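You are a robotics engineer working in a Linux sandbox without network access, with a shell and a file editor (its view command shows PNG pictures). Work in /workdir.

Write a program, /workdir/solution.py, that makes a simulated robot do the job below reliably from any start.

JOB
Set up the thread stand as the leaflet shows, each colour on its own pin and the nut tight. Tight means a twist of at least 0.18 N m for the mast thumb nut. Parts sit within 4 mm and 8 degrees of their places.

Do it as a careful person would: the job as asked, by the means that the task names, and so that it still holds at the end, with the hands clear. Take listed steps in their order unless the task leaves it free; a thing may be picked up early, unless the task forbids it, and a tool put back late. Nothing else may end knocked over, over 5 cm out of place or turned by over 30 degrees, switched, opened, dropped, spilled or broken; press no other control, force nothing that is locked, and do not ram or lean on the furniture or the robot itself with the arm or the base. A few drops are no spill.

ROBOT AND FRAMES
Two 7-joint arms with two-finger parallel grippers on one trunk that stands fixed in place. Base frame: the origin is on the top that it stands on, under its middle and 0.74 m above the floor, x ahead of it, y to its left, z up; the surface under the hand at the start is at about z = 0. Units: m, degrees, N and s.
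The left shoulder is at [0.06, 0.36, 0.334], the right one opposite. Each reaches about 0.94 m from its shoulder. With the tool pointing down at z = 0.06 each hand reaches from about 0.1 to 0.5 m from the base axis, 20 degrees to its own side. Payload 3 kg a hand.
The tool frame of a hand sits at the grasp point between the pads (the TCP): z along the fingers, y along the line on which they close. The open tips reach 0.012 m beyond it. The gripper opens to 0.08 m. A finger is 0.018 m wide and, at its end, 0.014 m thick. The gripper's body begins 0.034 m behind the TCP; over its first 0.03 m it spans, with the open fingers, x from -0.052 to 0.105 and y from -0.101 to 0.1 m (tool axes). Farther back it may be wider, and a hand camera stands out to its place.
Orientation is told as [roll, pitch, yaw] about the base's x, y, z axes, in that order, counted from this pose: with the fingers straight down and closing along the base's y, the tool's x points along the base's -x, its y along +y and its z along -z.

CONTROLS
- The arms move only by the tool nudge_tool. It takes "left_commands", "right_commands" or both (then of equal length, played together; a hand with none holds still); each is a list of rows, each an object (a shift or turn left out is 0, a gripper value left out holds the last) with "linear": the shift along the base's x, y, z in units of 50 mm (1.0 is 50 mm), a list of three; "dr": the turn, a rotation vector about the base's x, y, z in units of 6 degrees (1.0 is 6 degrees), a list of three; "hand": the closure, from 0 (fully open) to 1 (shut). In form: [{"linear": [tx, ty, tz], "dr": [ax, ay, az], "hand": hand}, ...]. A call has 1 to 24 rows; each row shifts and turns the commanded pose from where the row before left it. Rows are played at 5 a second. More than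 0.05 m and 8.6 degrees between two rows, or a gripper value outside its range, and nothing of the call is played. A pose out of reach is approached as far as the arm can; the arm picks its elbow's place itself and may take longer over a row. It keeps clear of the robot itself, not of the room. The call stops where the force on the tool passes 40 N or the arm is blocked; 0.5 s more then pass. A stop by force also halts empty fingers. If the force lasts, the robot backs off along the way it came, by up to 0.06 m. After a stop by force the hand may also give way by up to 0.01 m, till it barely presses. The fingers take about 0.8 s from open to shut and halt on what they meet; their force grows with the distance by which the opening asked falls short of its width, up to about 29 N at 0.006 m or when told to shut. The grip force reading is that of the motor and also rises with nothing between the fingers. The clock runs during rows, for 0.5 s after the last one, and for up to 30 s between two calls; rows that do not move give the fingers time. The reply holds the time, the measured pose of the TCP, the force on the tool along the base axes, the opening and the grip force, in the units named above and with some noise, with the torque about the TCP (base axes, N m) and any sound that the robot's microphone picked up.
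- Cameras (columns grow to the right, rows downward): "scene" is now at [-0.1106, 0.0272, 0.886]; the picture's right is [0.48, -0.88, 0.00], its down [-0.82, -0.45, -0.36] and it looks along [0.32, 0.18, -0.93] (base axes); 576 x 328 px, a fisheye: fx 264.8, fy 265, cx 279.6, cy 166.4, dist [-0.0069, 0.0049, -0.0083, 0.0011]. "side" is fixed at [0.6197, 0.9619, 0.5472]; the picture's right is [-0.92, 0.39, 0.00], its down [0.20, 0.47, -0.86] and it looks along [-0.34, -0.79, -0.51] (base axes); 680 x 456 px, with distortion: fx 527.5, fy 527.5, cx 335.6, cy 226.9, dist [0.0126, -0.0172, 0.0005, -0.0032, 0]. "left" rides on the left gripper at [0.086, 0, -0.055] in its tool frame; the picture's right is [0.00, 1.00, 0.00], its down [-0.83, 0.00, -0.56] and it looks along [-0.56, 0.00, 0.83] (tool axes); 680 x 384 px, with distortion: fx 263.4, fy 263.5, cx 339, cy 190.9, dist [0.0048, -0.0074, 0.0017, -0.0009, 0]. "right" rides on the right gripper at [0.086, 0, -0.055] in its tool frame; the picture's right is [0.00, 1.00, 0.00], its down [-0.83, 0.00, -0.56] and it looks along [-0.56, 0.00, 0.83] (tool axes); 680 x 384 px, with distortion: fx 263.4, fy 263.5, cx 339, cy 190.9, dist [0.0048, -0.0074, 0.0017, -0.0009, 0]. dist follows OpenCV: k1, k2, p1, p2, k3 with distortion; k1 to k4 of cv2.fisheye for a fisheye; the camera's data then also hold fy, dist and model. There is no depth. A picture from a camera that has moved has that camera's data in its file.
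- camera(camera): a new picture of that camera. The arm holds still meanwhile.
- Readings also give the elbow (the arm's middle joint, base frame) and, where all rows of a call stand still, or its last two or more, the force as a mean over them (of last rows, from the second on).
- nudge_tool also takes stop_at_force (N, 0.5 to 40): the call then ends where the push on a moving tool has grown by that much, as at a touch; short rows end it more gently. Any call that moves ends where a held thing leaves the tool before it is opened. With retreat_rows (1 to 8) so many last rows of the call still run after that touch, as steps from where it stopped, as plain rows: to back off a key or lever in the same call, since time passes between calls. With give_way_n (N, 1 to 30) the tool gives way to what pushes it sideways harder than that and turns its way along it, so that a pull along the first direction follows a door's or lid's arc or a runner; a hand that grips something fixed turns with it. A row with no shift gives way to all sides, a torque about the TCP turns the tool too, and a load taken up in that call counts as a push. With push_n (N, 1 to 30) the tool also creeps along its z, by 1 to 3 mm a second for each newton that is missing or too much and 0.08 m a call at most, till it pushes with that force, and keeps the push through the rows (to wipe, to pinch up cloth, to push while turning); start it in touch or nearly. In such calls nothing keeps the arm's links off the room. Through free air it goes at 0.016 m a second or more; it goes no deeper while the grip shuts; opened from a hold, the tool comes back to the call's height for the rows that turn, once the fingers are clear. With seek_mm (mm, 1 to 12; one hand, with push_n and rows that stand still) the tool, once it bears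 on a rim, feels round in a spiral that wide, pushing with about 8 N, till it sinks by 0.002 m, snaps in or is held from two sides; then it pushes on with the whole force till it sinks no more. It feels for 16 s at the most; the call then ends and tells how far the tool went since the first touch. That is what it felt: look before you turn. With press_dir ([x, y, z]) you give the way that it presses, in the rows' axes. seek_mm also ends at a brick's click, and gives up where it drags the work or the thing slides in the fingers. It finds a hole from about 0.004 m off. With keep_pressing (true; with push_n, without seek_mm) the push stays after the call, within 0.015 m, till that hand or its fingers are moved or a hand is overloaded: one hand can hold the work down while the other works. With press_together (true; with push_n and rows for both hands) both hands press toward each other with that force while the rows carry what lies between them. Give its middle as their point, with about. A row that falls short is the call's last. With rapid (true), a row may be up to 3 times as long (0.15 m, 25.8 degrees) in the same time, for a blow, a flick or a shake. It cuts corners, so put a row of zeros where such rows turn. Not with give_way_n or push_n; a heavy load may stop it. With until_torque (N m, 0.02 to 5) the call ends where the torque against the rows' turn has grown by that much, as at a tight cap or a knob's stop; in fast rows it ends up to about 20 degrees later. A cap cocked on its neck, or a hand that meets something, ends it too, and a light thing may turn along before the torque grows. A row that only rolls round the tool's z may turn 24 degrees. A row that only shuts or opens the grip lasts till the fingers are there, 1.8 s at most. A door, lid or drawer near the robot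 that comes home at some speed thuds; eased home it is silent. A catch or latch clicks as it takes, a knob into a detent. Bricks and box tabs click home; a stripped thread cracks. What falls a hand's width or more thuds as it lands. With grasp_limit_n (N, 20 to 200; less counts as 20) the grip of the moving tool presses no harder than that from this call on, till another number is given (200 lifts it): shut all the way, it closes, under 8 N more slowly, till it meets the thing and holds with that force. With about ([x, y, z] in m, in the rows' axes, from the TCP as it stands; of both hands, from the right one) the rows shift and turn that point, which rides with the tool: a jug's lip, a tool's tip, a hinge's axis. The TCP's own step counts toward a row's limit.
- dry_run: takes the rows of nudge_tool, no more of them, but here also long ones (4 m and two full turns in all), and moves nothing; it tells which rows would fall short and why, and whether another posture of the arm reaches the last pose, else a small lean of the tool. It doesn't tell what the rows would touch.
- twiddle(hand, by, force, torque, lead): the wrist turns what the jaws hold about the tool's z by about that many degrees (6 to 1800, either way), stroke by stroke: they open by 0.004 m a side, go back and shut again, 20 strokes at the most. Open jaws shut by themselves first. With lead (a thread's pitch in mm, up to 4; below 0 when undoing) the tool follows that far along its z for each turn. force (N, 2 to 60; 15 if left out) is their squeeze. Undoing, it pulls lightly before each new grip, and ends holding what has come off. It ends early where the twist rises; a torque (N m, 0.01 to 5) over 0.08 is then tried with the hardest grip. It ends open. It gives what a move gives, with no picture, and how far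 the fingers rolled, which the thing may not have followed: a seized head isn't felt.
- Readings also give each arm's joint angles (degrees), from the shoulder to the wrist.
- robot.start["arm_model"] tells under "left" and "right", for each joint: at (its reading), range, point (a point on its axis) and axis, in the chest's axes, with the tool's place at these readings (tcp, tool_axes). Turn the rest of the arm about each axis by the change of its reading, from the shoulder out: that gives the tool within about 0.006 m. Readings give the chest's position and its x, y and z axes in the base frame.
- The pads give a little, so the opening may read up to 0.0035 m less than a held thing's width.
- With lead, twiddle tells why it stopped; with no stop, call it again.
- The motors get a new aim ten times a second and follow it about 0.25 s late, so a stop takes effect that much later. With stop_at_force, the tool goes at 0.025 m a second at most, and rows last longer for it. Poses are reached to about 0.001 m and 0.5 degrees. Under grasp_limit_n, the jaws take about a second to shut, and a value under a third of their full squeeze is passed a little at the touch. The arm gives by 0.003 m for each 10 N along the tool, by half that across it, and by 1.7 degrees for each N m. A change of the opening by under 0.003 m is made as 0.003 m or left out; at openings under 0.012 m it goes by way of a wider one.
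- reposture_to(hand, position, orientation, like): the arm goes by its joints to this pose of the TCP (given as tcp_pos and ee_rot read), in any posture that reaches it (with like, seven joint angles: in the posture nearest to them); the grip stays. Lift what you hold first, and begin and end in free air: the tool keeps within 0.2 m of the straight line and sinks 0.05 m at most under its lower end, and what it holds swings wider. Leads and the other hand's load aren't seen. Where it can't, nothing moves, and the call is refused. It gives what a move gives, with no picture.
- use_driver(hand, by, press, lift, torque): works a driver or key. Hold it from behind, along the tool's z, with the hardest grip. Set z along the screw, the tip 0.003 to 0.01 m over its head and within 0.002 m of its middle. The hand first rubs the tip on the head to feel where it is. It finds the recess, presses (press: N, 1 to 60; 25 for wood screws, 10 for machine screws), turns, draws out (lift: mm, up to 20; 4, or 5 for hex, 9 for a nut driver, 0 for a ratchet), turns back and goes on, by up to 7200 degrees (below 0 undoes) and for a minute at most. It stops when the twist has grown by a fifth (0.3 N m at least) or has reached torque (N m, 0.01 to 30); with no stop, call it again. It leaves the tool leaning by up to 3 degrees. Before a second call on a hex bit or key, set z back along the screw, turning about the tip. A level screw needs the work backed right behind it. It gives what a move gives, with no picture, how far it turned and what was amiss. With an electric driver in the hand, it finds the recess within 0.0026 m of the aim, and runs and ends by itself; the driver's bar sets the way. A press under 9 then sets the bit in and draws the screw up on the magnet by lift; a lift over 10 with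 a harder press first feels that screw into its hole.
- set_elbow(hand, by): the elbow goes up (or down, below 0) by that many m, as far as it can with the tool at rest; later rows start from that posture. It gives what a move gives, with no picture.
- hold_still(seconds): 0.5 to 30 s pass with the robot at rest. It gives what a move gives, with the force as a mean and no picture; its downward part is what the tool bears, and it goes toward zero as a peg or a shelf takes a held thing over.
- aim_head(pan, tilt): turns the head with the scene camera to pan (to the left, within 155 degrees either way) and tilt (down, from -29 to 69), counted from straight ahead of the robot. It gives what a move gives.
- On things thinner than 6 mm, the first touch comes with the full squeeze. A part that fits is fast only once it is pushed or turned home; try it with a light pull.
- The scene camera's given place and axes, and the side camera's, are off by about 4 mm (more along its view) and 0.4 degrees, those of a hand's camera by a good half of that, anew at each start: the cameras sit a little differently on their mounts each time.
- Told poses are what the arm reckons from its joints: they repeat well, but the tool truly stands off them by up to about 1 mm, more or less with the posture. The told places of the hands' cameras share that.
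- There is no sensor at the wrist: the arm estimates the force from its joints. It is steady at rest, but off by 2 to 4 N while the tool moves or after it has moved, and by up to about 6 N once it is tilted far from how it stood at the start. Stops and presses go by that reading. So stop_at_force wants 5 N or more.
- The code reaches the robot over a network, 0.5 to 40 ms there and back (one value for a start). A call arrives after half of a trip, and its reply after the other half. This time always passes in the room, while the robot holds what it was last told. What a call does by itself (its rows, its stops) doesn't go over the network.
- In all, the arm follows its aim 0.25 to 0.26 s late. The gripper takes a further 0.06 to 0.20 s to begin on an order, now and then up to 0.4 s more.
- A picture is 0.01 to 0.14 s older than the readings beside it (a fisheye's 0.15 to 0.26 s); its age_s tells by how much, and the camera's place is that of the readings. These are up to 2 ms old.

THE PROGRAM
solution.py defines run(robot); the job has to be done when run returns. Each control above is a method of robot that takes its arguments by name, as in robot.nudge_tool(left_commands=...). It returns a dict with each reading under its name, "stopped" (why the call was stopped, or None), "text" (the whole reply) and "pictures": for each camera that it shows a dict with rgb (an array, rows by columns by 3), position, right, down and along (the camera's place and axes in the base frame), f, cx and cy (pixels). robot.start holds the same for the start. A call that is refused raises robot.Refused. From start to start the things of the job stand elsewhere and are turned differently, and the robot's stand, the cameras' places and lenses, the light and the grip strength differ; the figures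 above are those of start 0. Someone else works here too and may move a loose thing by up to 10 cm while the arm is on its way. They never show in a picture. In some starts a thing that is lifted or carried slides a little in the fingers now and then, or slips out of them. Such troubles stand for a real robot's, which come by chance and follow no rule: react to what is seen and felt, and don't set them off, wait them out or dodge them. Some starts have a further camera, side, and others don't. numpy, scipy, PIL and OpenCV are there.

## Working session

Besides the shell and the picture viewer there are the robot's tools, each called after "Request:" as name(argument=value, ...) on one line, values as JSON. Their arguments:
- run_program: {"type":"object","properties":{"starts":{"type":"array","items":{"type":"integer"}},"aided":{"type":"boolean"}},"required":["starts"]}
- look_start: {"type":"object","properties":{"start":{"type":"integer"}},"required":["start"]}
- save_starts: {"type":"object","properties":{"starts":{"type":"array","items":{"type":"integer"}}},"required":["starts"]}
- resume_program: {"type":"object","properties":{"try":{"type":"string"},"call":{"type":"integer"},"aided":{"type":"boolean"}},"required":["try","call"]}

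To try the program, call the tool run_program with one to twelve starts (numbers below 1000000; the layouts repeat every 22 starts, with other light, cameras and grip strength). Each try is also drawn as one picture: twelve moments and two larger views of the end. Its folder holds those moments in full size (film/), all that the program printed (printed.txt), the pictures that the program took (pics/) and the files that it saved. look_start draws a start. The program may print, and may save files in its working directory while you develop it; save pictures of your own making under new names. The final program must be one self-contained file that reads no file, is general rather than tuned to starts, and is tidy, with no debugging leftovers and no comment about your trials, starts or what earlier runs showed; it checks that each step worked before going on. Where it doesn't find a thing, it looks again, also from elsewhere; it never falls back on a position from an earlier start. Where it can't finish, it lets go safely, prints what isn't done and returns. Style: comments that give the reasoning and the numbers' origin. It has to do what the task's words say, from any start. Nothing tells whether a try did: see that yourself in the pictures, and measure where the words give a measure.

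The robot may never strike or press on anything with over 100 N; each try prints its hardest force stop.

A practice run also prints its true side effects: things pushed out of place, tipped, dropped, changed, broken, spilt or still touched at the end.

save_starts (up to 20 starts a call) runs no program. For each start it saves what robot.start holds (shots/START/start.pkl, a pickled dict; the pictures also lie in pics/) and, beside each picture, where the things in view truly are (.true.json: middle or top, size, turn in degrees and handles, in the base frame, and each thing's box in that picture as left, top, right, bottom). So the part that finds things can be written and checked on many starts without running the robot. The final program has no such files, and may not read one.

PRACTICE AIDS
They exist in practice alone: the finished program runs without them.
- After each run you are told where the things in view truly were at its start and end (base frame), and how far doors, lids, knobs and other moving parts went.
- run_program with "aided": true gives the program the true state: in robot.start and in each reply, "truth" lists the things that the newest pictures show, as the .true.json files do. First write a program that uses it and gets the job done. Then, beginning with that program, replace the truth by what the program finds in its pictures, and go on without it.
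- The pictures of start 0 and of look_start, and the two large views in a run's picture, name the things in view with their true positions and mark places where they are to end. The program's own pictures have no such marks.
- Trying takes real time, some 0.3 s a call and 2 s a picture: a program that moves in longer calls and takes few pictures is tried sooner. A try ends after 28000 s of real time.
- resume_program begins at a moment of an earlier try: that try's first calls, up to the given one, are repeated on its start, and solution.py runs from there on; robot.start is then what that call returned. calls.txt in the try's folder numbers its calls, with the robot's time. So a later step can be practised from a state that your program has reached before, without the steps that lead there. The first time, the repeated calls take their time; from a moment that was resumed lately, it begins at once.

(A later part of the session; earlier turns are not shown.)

```bash
cd /workdir/dev; wc -l src/*.py; cat src/9a_watch.py
```

```text
   139 src/1_geom.py
   180 src/2_shapes.py
   249 src/3_vision.py
   151 src/4_search.py
   129 src/5_arm.py
   253 src/6_room.py
   150 src/7_grips.py
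   175 src/8_rig.py
   228 src/9a_watch.py
   381 src/9b_job.py
  2035 total
# ------------------------------------------------------------- keeping watch

# In the order in which they are searched for: what is tall hides what is low.
COUNTS = {BASE: 1, MAST: 1, CONE: 4, HOLDER: 4, ARM: 2, PAD: 4, NUT: 1, SPACER: 1}
GONE = 0.3  # a part that the picture supports less than this is not where it was
STRIPS = {'right': (-0.42, -0.22, -0.02), 'left': (0.08, 0.3, 0.52)}  # y of the overview's pictures
# The threads, on a cone's shoulder: brightness against the table, and blue against green.
THREADS = {'black': (0.19, 1.05), 'green': (0.29, 0.61), 'khaki': (0.66, 0.71), 'white': (0.9, 1.0)}
SHOULDER = Shape.circle(18.5, 101.6, count=24)[0]
# How far a part may be from where it is thought to be: in the jaws (tool's axes), the mast in its
# socket, and a part on its pin.
IN_HAND = [1.5 * MM, MM, 1.5 * MM, 0.5 * DEG, 2 * DEG, DEG]
IN_SOCKET = [1.5 * MM, 1.5 * MM, 0.7 * MM, 0.7 * DEG, 0.7 * DEG, 2 * DEG]
SLIDES = [(0, 0), (0, 4), (4, 0), (-4, 0), (0, -4), (0, 8), (0, 14), (0, 20), (0, 27), (0, 34)]  # mm along x and z
ON_PIN = [1.5 * MM, 1.5 * MM, 4 * MM, DEG, DEG, 4 * DEG]


def around(point, reach):
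    return point[0] - reach, point[0] + reach, point[1] - reach, point[1] + reach


def thread_misfit(cone, colour):
    level, blue = np.median(cone.tints, axis=0) if cone.tints else THREADS[colour]
    return (np.log(level / THREADS[colour][0]) / 0.3) ** 2 + ((blue - THREADS[colour][1]) / 0.08) ** 2


class Watch(Rig):
    """Finds the parts, and keeps track of them."""

    def __init__(self, robot):
        super().__init__(robot)
        self.steps = leaflet()
        self.seats = [seat for step in self.steps for seat in step]
        self.overviews = 0

    def known(self, shape):
        return [part for part in self.world.parts if part.shape is shape]

    def loose(self, shape):
        return [part for part in self.known(shape) if all(seat.part is not part for seat in self.seats)]

    def carrier(self, seat):
        return self.known(seat.carrier)[0]

    def place_of(self, seat):
        return self.carrier(seat).pose @ seat.local

    def in_view(self, part):
        """What may hide a part; a load is among each picture's own screens."""
        return [other for other in self.world.parts + self.world.screens if other is not part and other is not self.load]

    def carry_along(self, moved, before):
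        """What sits on the base moves with it, and the mast with all that it carries."""
        change = moved.pose @ inverse(before)
        for seat in self.seats:
            if seat.part not in (None, moved) and (moved.shape is BASE or MAST in (seat.shape, seat.carrier)):
                seat.part.pose = change @ seat.part.pose

    def views_from(self, stations):
        """A picture from each list of alternative tool poses, as far as the arm gets there."""
        views = []
        for tools in stations:
            try:
                self.go_to_any(tools)
                views.append(self.look())
            except Mishap as mishap:
                print(f'A picture is left out: {mishap}')
        return views

    def overview(self, hand, pitch):
        """Pictures of this hand's half of the table, from other places each time."""
        dx, dy = 0.05 * np.sin(2.4 * self.overviews), 0.06 * np.sin(1.3 * self.overviews)
        x = 0.5 - 0.18 * pitch / 20 + dx
        self.use(hand)
        self.set_gap(0.08)
        strips = sorted(STRIPS[hand], key=lambda y: abs(y - self.tool[1, 3]))
        return self.views_from([[viewpoint((x + ahead, share * y + dy, 0), 0.41 - pitch * MM + higher, pitch=pitch)
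                                 for share in (1, 0.85) for ahead in (0, 0.05) for higher in (0, 0.03)]
                                for y in strips])

    def overviews_by_both(self):
        """Steeply down, which shows the flat parts best; and aslant, for the tall ones."""
        views = [self.overview(hand, pitch) for hand in (self.hand, other_hand(self.hand)) for pitch in (20, 0)]
        self.overviews += 1
        return views[0] + views[2], views[1] + views[3]

    def views_round(self, point, away):
        """Two pictures of a spot, with the hand turned far apart."""
        return self.views_from([[viewpoint(point, away + more, side * yaw) for more in (0, 0.05, 0.1)
                                 for yaw in (60, 80, 40, 20)] for side in (1, -1)])

    def find(self, shape, views, area=TABLE):
        """Add those parts of a shape that are missing, as far as the pictures show them."""
        count, others, found = COUNTS[shape] - len(self.known(shape)), self.in_view(None), []
        if shape in (CONE, ARM):  # these are laid out on the left: those pictures first, to save time
            views = sorted(views, key=lambda view: view.camera is not self.cameras['left'])
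        # The mast is first sought in its rest, and a leaning part only near where one was lost.
        for tilts in filter(None, [(0,), self.world.rest and FALLEN.get(shape), area != TABLE and LEANING.get(shape)]):
            doubt = shape is NUT and tilts is FALLEN[NUT]  # from afar, a nut on its side passes for a standing one
            if count and (doubt or sum(part.score > SURE for part in found) < count):
                found = distinct(found + search(shape, count, views, others, self.world, area, tilts))[:count]
        if found and shape in self.world.lost:
            found[0].tints = self.world.lost.pop(shape).tints
        for part in found:  # seen from afar, a part may seem to be sunk into the table
            sunk = min(0, room_left(carry(part.pose[None], part.shape.bulk), self.world.floors)[0])
            part.pose = shifted(part.pose, -UP * sunk)
        self.world.parts += found
        for view in views if shape is CONE else []:
            self.note_threads(view)

    def note_threads(self, view):
        for cone in self.loose(CONE):
            spots = carry(cone.pose, SHOULDER)
            spots = spots[view.sees(spots, solids_of(self.world.parts))]
            if len(spots) > 8 and tilt(cone.pose) < 20 * DEG:
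                rgb = np.median(view.colours(spots), axis=0) + 1
                cone.tints.append((rgb.mean() / view.light, rgb[2] / rgb[1]))

    def calibrate(self, views):
        """Fit a camera's offset on its mount, together with the base that its pictures show."""
        base = self.known(BASE)[0]
        if views:
            fit(base, views, self.in_view(base), LEVEL, (8, 6, 4, 3, 2, 2),
                prior=at_height(levelled(base.pose), 0), camera=views[0].camera)

    def survey(self):
        """Find the base and calibrate on it; find the mast, which tells where the furniture is;
        calibrate from nearer by; and find the rest."""
        for self.hand in HANDS:  # a hand may start close to the wall or low over the mast
            self.feel_to(pose([min(self.tool[0, 3], 0.5), self.tool[1, 3], 0.29], self.tool[:3, :3]))
        self.use(other_hand(self.hand))
        down, aslant = [], []
        while not self.known(MAST):
            if self.overviews == 3:
                raise Unfinished('the base or the mast was not found')
            down, aslant = self.overviews_by_both()
            self.find(BASE, down + aslant)
            if self.known(BASE):
                for camera in self.cameras.values():
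                    self.calibrate([view for view in down + aslant if view.camera is camera])
                self.find(MAST, aslant + down)
        self.world.furnish(self.known(MAST)[0])
        for hand in (self.hand, other_hand(self.hand)):
            self.use(hand)
            near = self.views_round(self.known(BASE)[0].middle, 0.25)
            for view in near:
                self.watch(view)
            self.calibrate(near + [view for view in down + aslant if view.camera is self.cameras[hand]])
        for _ in range(2):
            for shape in COUNTS:
                self.find(shape, down + aslant)
            if len(self.world.parts) == sum(COUNTS.values()) or self.overviews > 1:
                break
            down, aslant = self.overviews_by_both()

    def hunt(self, shape, wanted):
        """Look for a part where it was lost; and all over the table, if fewer are at hand than are wanted."""
        if shape in self.world.lost:
            spot = self.world.lost[shape].middle * [1, 1, 0]
            spot[0] = np.clip(spot[0], 0.2, 0.5)
            self.use('left' if spot[1] > 0 else 'right')
            self.set_gap(0.08)
            above = [viewpoint(spot + [ahead, 0, 0], away, pitch=34) for away in (0.33, 0.38) for ahead in (0, 0.05)]
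            self.find(shape, self.views_from([above]) + self.views_round(spot, 0.3), around(spot, 0.2))
        for _ in range(2):
            if len(self.loose(shape)) < wanted:
                down, aslant = self.overviews_by_both()
                self.find(shape, down + aslant)
        if len(self.loose(shape)) < wanted:
            raise Unfinished(f'a {shape.name} was not found')

    def watch(self, view):
        """Follow those loose things in the picture that someone has moved."""
        for part in [part for shape in COUNTS for part in self.loose(shape) if part is not self.load]:
            if distance(part.pose, view.pose) > 0.42:
                continue
            others = self.in_view(part)
            score, shown = best_fit(Part(part.shape, part.pose), [view], others, [(part.pose, LEVEL, 0)], (5, 3, 2), 1.3)
            if shown > 0.5 and score < GONE + 0.1:
                for again in search(part.shape, 1, [view], others, self.world, around(part.middle, 0.13)):
                    if again.score > max(0.5, score + 0.25):
                        before, part.pose = part.pose, again.pose
                        if part.shape is BASE:
                            self.carry_along(part, before)
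        self.note_threads(view)

    def track(self, seat, views):
        """Fit the base to close pictures; and for a seat on the mast, which has play in its socket,
        also the mast or the topmost guide arm, which hides it."""
        marks = [(self.known(BASE)[0], LEVEL)]
        if seat.carrier is MAST:
            below = self.seats[:self.seats.index(seat)]
            marks.append(([other.part for other in below if other.shape in (MAST, ARM)][-1], IN_SOCKET))
        for part, spread in marks:
            before = part.pose
            score, shown = best_fit(part, views, self.in_view(part), [(before, spread, 0)], (8, 5, 3, 2, 2), 1.5)
            if score < GONE or shown < 0.25:
                part.pose = before
                if shown > 0.3 * len(views) and part is marks[-1][0]:
                    raise Mishap(f'the {part.shape.name} is not where it was')
            self.carry_along(part, before)

    def look_at_load(self):
        """A picture, from which the load's place in the jaws is measured: it may have slid."""
        view, tool = self.look(), self.tool
        # The foam pads squash; the fingers' own pads give 1.4 mm on them.
        part = Part(PAD.squeezed(self.gap + 1.4 * MM, self.grasp[:3, 1]) if self.load.shape is PAD else self.load.shape, None)
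        slides = [pose(np.array([x, 0, z]) * MM, about_y(angle * DEG))
                  for angle in (0, 8, -8, 16, -16) for x, z in SLIDES]
        holds = [self.grasp, self.hold] + [self.grasp @ inverse(slide) for slide in slides[1:]]
        trials = [(tool @ inverse(hold), (tool[:3, :3], IN_HAND), 0.05 * (index == 0)) for index, hold in enumerate(holds)]
        self.load.score, _ = best_fit(part, [view], [], trials, (8, 5, 3, 2, 2), slack=1.5, enough=SURE)
        if part.score < GONE:
            raise Mishap(f'the {part.shape.name} is not seen in the jaws')
        self.load.pose, self.hold = part.pose, inverse(part.pose) @ tool
        view.screens = np.r_[view.screens, part.solids()]
        return view

    def sits(self, seat, views):
        """Fit the seat's part, at any height on its pin. True if it is home."""
        part, place = seat.part, self.place_of(seat)
        trials = [(shifted(place, UP * height), ON_PIN, 0.1 * (height == 0))
                  for height in np.arange(0, seat.entry, 5 * MM)]
        score, _ = best_fit(part, views, self.in_view(part), trials, (6, 4, 3, 2), 1.5, enough=SURE)
        if score < GONE or distance(part.pose, place) > 4 * MM:
            return False
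        part.pose = place
        return True
```

```bash
cd /workdir/dev; cat src/9b_job.py
```

```text
# ------------------------------------------------------------------- the job

HOVER = 0.012  # a part is aimed from this far over its pin
# Where to try, in units of a seat's play along the tool's x and y. The camera judges x worst.
MISSES = [(0, 0), (1, 0), (-1, 0), (2, 0), (-2, 0), (0, 1), (0, -1)]
LET_FALL = 6 * MM  # the most that a part is let fall onto the table
GOOD_ENOUGH = 3.3  # the cost of a plan that needs no bettering
TWIST, LEAST_TWIST = 0.3, 0.22  # N m: asked for, and accepted; the job wants 0.18

Plan = namedtuple('Plan', 'cost way hand part width takes seat goals tips')


class Unfinished(Exception):
    """The job can't go on."""


class Job(Watch):
    def __init__(self, robot):
        super().__init__(robot)
        self.tried = Counter()  # a way that has failed gives way to others
        self.tight = False

    # ---- choosing what to do

    def effort(self, hand, part, options, cloud, level=0.0):
        """The cost of this hand's best stance for one of the options; infinite if it has none."""
        idle = other_hand(hand)
        planner = Planner(self.world, hand, self.parked.get(idle, self.posture(idle)), part)
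        stances = planner.stances(options, cloud, level)
        return stances[0][0] if stances else np.inf

    def best_plan(self, part, holds, seat, goals, tips=(0,), to_beat=np.inf):
        """The cheapest way to take the part in one of the holds and put it at one of the goal poses."""
        best, (drop, level) = None, (seat.drop, goals[0][2, 3] + seat.entry) if seat else (LET_FALL, 0)
        for cost, hold, width, tools in holds:
            if cost + 1 > to_beat:
                break
            takes = pick_options(self.world, part, tools, width)
            puts = takes and place_options(self.world, part, goals, hold, width, drop, tips)
            cloud = np.r_[hand_points(width)[::5], carry(inverse(hold), part.shape.bulk)]
            for hand in HANDS if puts else ():
                way = part.shape, *np.round(part.middle[:2] / 0.04), hand, round(cost, 2), width
                across = ramp(part.middle[1] * (1 if hand == 'right' else -1), 0.05, 0.35)  # into the other arm's half
                total = cost + 1.5 * self.tried[way] + 0.3 * (hand != self.hand) + 3 * across
                if total < to_beat:
                    total += self.effort(hand, part, takes, cloud)
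                if total < to_beat:
                    total += self.effort(hand, part, puts, cloud, level)
                if total < to_beat:
                    best, to_beat = Plan(total, way, hand, part, width, takes, seat, goals, tips), total
        return best

    def poses_on(self, seat):
        return [self.place_of(seat) @ spin for spin in spins(SPINS.get(seat.shape, 36))]

    def direct_plan(self, part, seat, to_beat=np.inf):
        holds = grips(part)
        if seat.shape is NUT:  # it is turned about the tool's own axis
            holds = [grip for grip in holds if grip[1][2, 2] < -0.999]
        return self.best_plan(part, holds, seat, self.poses_on(seat), to_beat=to_beat)

    def pairs(self, seats):
        """Which loose parts may go to which of these seats."""
        parts = self.loose(seats[0].shape)
        if seats[0].shape is not CONE:
            return [(part, seats[0]) for part in parts]
        which, where = linear_sum_assignment([[thread_misfit(part, seat.name) for seat in seats] for part in parts])
        return [(parts[index], seats[other]) for index, other in zip(which, where)]

    def choose(self, seats):
        """The easiest part first: that clears the way for the others. If there is no other way, the
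        hand may brush the bin or the dish, which are light and give way by those few mm."""
        pairs, best = self.pairs(seats), None
        for self.world.brush in (0, 4 * MM, 8 * MM, 12 * MM):
            for part, seat in pairs:
                best = self.direct_plan(part, seat, best.cost if best else np.inf) or best
                if best and best.cost < GOOD_ENOUGH:
                    break
            for part, seat in pairs:
                best = best or self.staging_plan(part, seat)
            if best:
                return best
        self.world.forget(pairs[0][0])  # it may lie otherwise than it seemed to: it is sought anew
        raise Mishap(f'no way is found to take a {seats[0].shape.name}')

    def free_spots(self, part):
        """Places on the mast's board or on the bare table beside it, the roomiest first."""
        base, board = self.known(BASE)[0], self.world.floors[1:]
        spots = np.array([(x, y, 0.0) for x in np.arange(0.2, 0.53, 0.02)
                          for y in np.arange(self.world.rest.pose[1, 3] - 0.08, base.pose[1, 3] + 0.05, 0.02)])
        off_board = plane_distances(spots, board)[:, 0, [0, 1, 3, 4]].max(axis=1)
        spots[:, 2] = np.where(off_board < 0, BOARD_TOP, 0)
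        spots = spots[abs(off_board) > part.shape.radius + 0.01]
        room = plane_distances(spots + UP * 4 * MM, self.world.obstacles(part)).max(axis=2).min(axis=1)
        off_shoulder = cdist(spots[:, :2], [arm.shoulder[:2] for arm in self.world.arms.values()]).min(axis=1)
        cramped = ramp(off_shoulder, 0.34, 0.31)  # there the elbow can't fold enough for a hand that points down
        order = np.argsort(-np.minimum(room, 0.1) + 0.1 * np.hypot(spots[:, 0] - 0.38, spots[:, 1]) + 0.05 * cramped)
        chosen = []
        for spot in spots[order][room[order] > part.shape.radius + 0.015]:
            if all(np.linalg.norm(spot - other) > 0.05 for other in chosen):
                chosen.append(spot)
        return chosen[:6]

    def righting_plan(self, part, spot):
        """Stand the part up at the spot; or, from its head, lay it on its side there."""
        if tilt(part.pose) > 150 * DEG and part.shape in FALLEN:
            sides = [shifted(side, spot) for side in resting_poses(part.shape, FALLEN[part.shape][:1])]
            return self.best_plan(part, grips(part), None, [side @ spin for side in sides[::2] for spin in spins(2)])
        return self.best_plan(part, grips(part), None, standing_poses(spot), TIPS.get(part.shape, (0,)))

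    def staging_plan(self, part, seat):
        """A part that no one grip brings to its seat is first put down where one does. If it
        can't be stood up at once, it is laid in the open, facing a way from which it can."""
        def cost_from(frame, planner, aim):
            real, part.pose = part.pose, frame
            onward, part.pose = planner(part, aim), real
            return onward.cost if onward else np.inf

        spots = []
        for spot in self.free_spots(part):
            if cost_from(pose(spot), self.direct_plan, seat) < np.inf:
                spots.append(spot)
                plan = self.righting_plan(part, spot)
                if plan:
                    return plan
        holds = [grip for grip in any_grips(part) if pick_options(self.world, part, grip[3], grip[2])]
        for spot in spots if holds else ():
            goals = np.array(lying_poses(part, spot))
            costs = np.array([cost_from(goal, self.righting_plan, spot) for goal in goals])
            plan = costs.min() < np.inf and self.best_plan(part, holds, None, goals[costs < costs.min() + 2])
            if plan:
                return plan
        return None

    # ---- taking and putting

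    def take(self, plan):
        """Look from the station and again from just over the part, so that a part that is being
        moved shows as two pictures that disagree; then grip it and lift it."""
        part, planned = plan.part, plan.part.pose
        top = carry(planned, part.shape.bulk)[:, 2].max()
        self.use(plan.hand)
        self.set_gap(opening(plan.width))
        hold = inverse(planned) @ self.approach(plan.takes, level=top)
        views, above = [], self.tool
        for last in (False, True):
            if not views or not inside(carry(self.tool, LENS[None]), self.world.cloths)[0]:
                views.append(self.look())
                self.watch(views[-1])
            others = self.in_view(part)
            if distance(part.pose, planned) < 6 * MM:
                settle(part, views, others, self.world)
                newest, shown = support(part, views[-1:], others, slack=2)
                if part.score < GONE or (shown > 0.3 and newest < GONE / 2):
                    self.world.forget(part)
                    raise Mishap(f'a {part.shape.name} is not where it was')
            tool = part.pose @ hold
            room = room_left(carry(leg(self.tool, tool, 0.015), self.cloud), self.world.obstacles(part)).min()
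            if distance(part.pose, planned) > 6 * MM or angle_between(part.pose[:3, 2], planned[:3, 2]) > 6 * DEG or room < 0:
                raise Mishap(f'things have changed round a {part.shape.name}')
            goal = tool if last else between(tool, above, ramp(top + 0.024, tool[2, 3], above[2, 3]))
            if not self.feel_to(goal, 0.01) and distance(self.tool, goal) > 3 * MM:
                raise Mishap(f'the hand met something on its way down to a {part.shape.name}')
        self.set_gap(0)
        if abs(self.gap - plan.width) > 0.25 * plan.width + 3 * MM:
            self.release(opening(plan.width))
            raise Mishap(f'the jaws did not get hold of a {part.shape.name}')
        self.load, self.grasp = part, centred(part.shape, inverse(part.pose) @ self.tool)
        self.hold = self.grasp
        if not self.feel_to(shifted(self.tool, above[:3, 3] - tool[:3, 3]), force=20):
            raise Mishap(f'the {part.shape.name} does not come free')

    def put_down(self, goals, tips):
        part, width = self.load, self.gap
        tool = self.approach(place_options(self.world, part, goals, self.hold, width, LET_FALL, tips))
        view = self.look()
        view.screens = np.r_[view.screens, part.solids()]
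        self.watch(view)
        if room_left(carry(leg(self.tool, tool, 0.015), self.cloud), self.world.obstacles(part)).min() < 0:
            raise Mishap('the spot is no longer free')
        self.feel_to(shifted(tool, UP * 0.015))
        self.feel_to(shifted(tool, -UP * 2 * MM), 2 * MM)
        self.release(opening(width))
        if tilt(part.pose) < 30 * DEG:  # it falls square onto its foot
            part.pose = levelled(part.pose)
        part.pose = shifted(part.pose, UP * (lowest(Part(part.shape, goals[0])) + SAG - lowest(part)))
        self.feel_to(shifted(self.tool, UP * 0.03))

    def aimed(self, seat, end, height, miss=(0, 0)):
        """The tool pose that holds the load at a height over its seat; end tells how it is turned."""
        tool = self.carrier(seat).pose @ at_height(end, seat.local[2, 3] + height) @ self.hold
        across = tool[:3, 1] * [1, 1, 0]
        return shifted(tool, seat.play * (miss[0] * np.cross(UP, across) + miss[1] * across))

    def look_from_aside(self, seat):
        """The load hides its pin, so the first picture is taken from a step aside."""
        here, solids = self.tool, self.world.obstacles(self.load)
        asides = [shifted(here, here[:3, 1] * [1, 1, 0] * step) for step in (0.03, -0.03, 0.015, -0.015, 0)]
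        room = room_left(carry(np.array(asides), self.cloud), solids)
        self.feel_to(asides[np.minimum(room, 0.01).argmax()])
        view = self.look_at_load()
        self.watch(view)
        self.track(seat, [view])
        self.feel_to(here)
        return view

    def aim(self, seat, end, aside):
        """Hover over the pin till a picture shows load and pin in line."""
        for _ in range(4):
            hover = self.aimed(seat, end, seat.entry + HOVER)
            if np.linalg.norm((hover - self.tool)[:2, 3]) > 0.015:
                raise Mishap(f'the seat of the {seat.name} has moved')
            if not self.feel_to(at_height(hover, max(hover[2, 3], self.tool[2, 3]))) or not self.feel_to(hover):
                raise Mishap(f'the {seat.name} met something over its seat')
            self.track(seat, [aside, self.look_at_load()])
            if distance(self.aimed(seat, end, seat.entry + HOVER), self.tool) < 2 * MM:
                return
        raise Mishap(f'the {seat.name} does not come to rest over its seat')

    def height_over(self, seat):
        return (inverse(self.place_of(seat)) @ self.load.pose)[2, 3]

    def lower(self, seat, height, step, **options):
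        """Go along the seat's axis till the load is at this height over it."""
        shift = self.place_of(seat)[:3, 2] * (height - self.height_over(seat))
        self.move(leg(self.tool, shifted(self.tool, shift), step), **options)

    def thread(self, seat, end, miss):
        """Lower the load onto its pin, as far as the hand can follow. False if it has met the rim instead."""
        self.feel_to(self.aimed(seat, end, seat.entry + 3 * MM, miss), 3 * MM)
        self.lower(seat, seat.entry - 5 * MM, 2 * MM, stop_at_force=TOUCH)
        if seat.shape is NUT:
            return self.start_thread(seat)
        least = end[2, 3] - seat.local[2, 3]
        for options in ({'stop_at_force': TOUCH}, {'stop_at_force': 12, 'give_way_n': 3}):  # if it binds, the pin guides the hand
            if least + 2 * MM < self.height_over(seat) < seat.entry - 2 * MM:
                self.lower(seat, least - MM, 4 * MM, **options)
        return self.height_over(seat) < least + 4 * MM

    def start_thread(self, seat):
        """A light push while it turns centres the nut on the stud's tip and starts the thread."""
        spare = self.world.arms[self.hand].limits[1, 6] - self.posture(self.hand)[6] - 15 * DEG
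        rows = int(np.clip(spare / (12 * DEG), 1, 20))
        self.nudge([{'dr': [0, 0, -2]}] * rows, push_n=5)
        if self.height_over(seat) < seat.entry - seat.lead:
            return True
        self.lower(seat, seat.entry + HOVER, 0.01, stop_at_force=TOUCH)
        self.nudge([{'dr': [0, 0, 2]}] * rows)
        return False

    def bring(self, seat, width):
        """Take the load to its seat and lower it on."""
        part = self.load
        options = place_options(self.world, part, self.poses_on(seat), self.hold, width, seat.drop)
        wound_back = (lambda posture: posture[6]) if seat.shape is NUT else None
        tool = self.approach(options, level=self.place_of(seat)[2, 3] + seat.entry, extra_cost=wound_back)
        end = inverse(self.carrier(seat).pose) @ tool @ inverse(self.hold)
        aside = self.look_from_aside(seat)
        for miss in MISSES:
            self.aim(seat, end, aside)
            if self.thread(seat, end, miss):
                return
            print(f'The {seat.name} has met the rim of its seat.')
        self.feel_to(shifted(self.tool, UP * HOVER))
        raise Mishap(f'the {seat.name} does not go on')

    def put_on(self, seat, width):
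        part = self.load
        try:
            self.bring(seat, width)
        except Mishap as mishap:
            if self.load or np.linalg.norm((part.pose - self.place_of(seat))[:2, 3]) > 0.008 or seat.shape is NUT:
                raise
            print(f'It may have fallen into place: {mishap}.')
            self.world.parts.append(self.world.lost.pop(part.shape))
        self.release(opening(width))
        seat.part = part
        if seat.shape is NUT:
            self.tighten(seat)
        self.check(seat)

    def tighten(self, seat):
        """Run the nut down stroke by stroke, with the tool on the stud's axis, up to the twist."""
        place = self.place_of(seat)
        height = (inverse(place) @ seat.part.pose)[2, 3] + GRIPS[NUT][0][0] * MM
        self.feel_to(pose(place[:3, 3] + height * place[:3, 2], self.tool[:3, :3]))
        for _ in range(8):  # a call makes about 2.5 turns, and the stud has 6 left
            stopped = self.call('twiddle', hand=self.hand, by=1800, lead=1.0, torque=TWIST) or ''
            slipping = re.search(r'at about ([0-9.]+) N m', stopped)
            self.tight = 'rose to the torque' in stopped or bool(slipping) and float(slipping[1]) >= LEAST_TWIST
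            if self.tight or 'nothing' in stopped:
                break
        self.set_gap(0.05)

    def check(self, seat):
        """Draw the hand off and see that the part is home; if not, it counts as loose again."""
        part, place = seat.part, self.place_of(seat)
        part.pose = place
        top = place[2, 3] + max(seat.entry, part.shape.height)
        self.feel_to(at_height(self.tool, max(self.tool[2, 3], top + 0.024)), force=12)
        views = [self.look()]
        self.track(seat, views)
        if not self.sits(seat, views):
            views += self.views_round(place[:3, 3], 0.22)
            self.track(seat, views)
            if not self.sits(seat, views):
                seat.part = None
                if part.score < FOUND:
                    self.world.forget(part)
                raise Mishap(f'the {seat.name} is not home')

    # ---- the whole

    def set_aside(self):
        """Put the load down on a free spot: standing if the grip allows it, or else as it hangs."""
        part = self.load
        spots = self.free_spots(part)
        for goals, tips in ([(standing_poses(spot), TIPS.get(part.shape, (0,))) for spot in spots]
                            + [(lying_poses(part, spot), (0,)) for spot in spots]):
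            try:
                self.put_down(goals, tips)
            except Mishap as mishap:
                print(f'Elsewhere: {mishap}.')
            if not self.load:
                return
        raise Unfinished(f'there is nowhere to put the {part.shape.name}')

    def deliver(self, plan):
        for tries_left in (2, 1, 0):
            try:
                return self.put_on(plan.seat, plan.width) if plan.seat else self.put_down(plan.goals, plan.tips)
            except Mishap as mishap:
                if not self.load or not tries_left:
                    raise
                print(f'Once more: {mishap}.')
        return None

    def do_step(self, seats):
        for _ in range(6 + 4 * len(seats)):
            wanting = [seat for seat in seats if seat.part is None]
            if not wanting:
                return
            try:
                self.world.margins[:] = MARGINS
                shape = wanting[0].shape
                self.hunt(shape, len(wanting) if shape is CONE else 1)  # the colours are told apart by comparing them
                plan = self.choose(wanting)
                self.tried[plan.way] += 1
                self.take(plan)
                self.deliver(plan)
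            except Mishap as mishap:
                print(f'Once more: {mishap}.')
                if self.load:
                    self.set_aside()
        if any(seat.part is None for seat in seats):
            raise Unfinished('the tries are used up')

    def do(self):
        self.survey()
        for seats in self.steps:
            self.do_step(seats)

    def finish(self):
        """Let go of any load, get both hands clear, and say what isn't done."""
        for action in (self.set_aside, self.park):
            try:
                if self.load or action == self.park:
                    action()
            except (Unfinished, Mishap) as reason:
                print(f'At the end: {reason}.')
        left = [seat.name for seat in self.seats if seat.part is None] + ['tightening the nut'] * (not self.tight)
        print(f'Not done: {", ".join(left)}.' if left else 'The thread stand is set up, and its nut is tight.')


def run(robot):
    job = Job(robot)
    try:
        job.do()
    except (Unfinished, Mishap) as reason:
        print(f'Stopping: {reason}.')
    job.finish()
```

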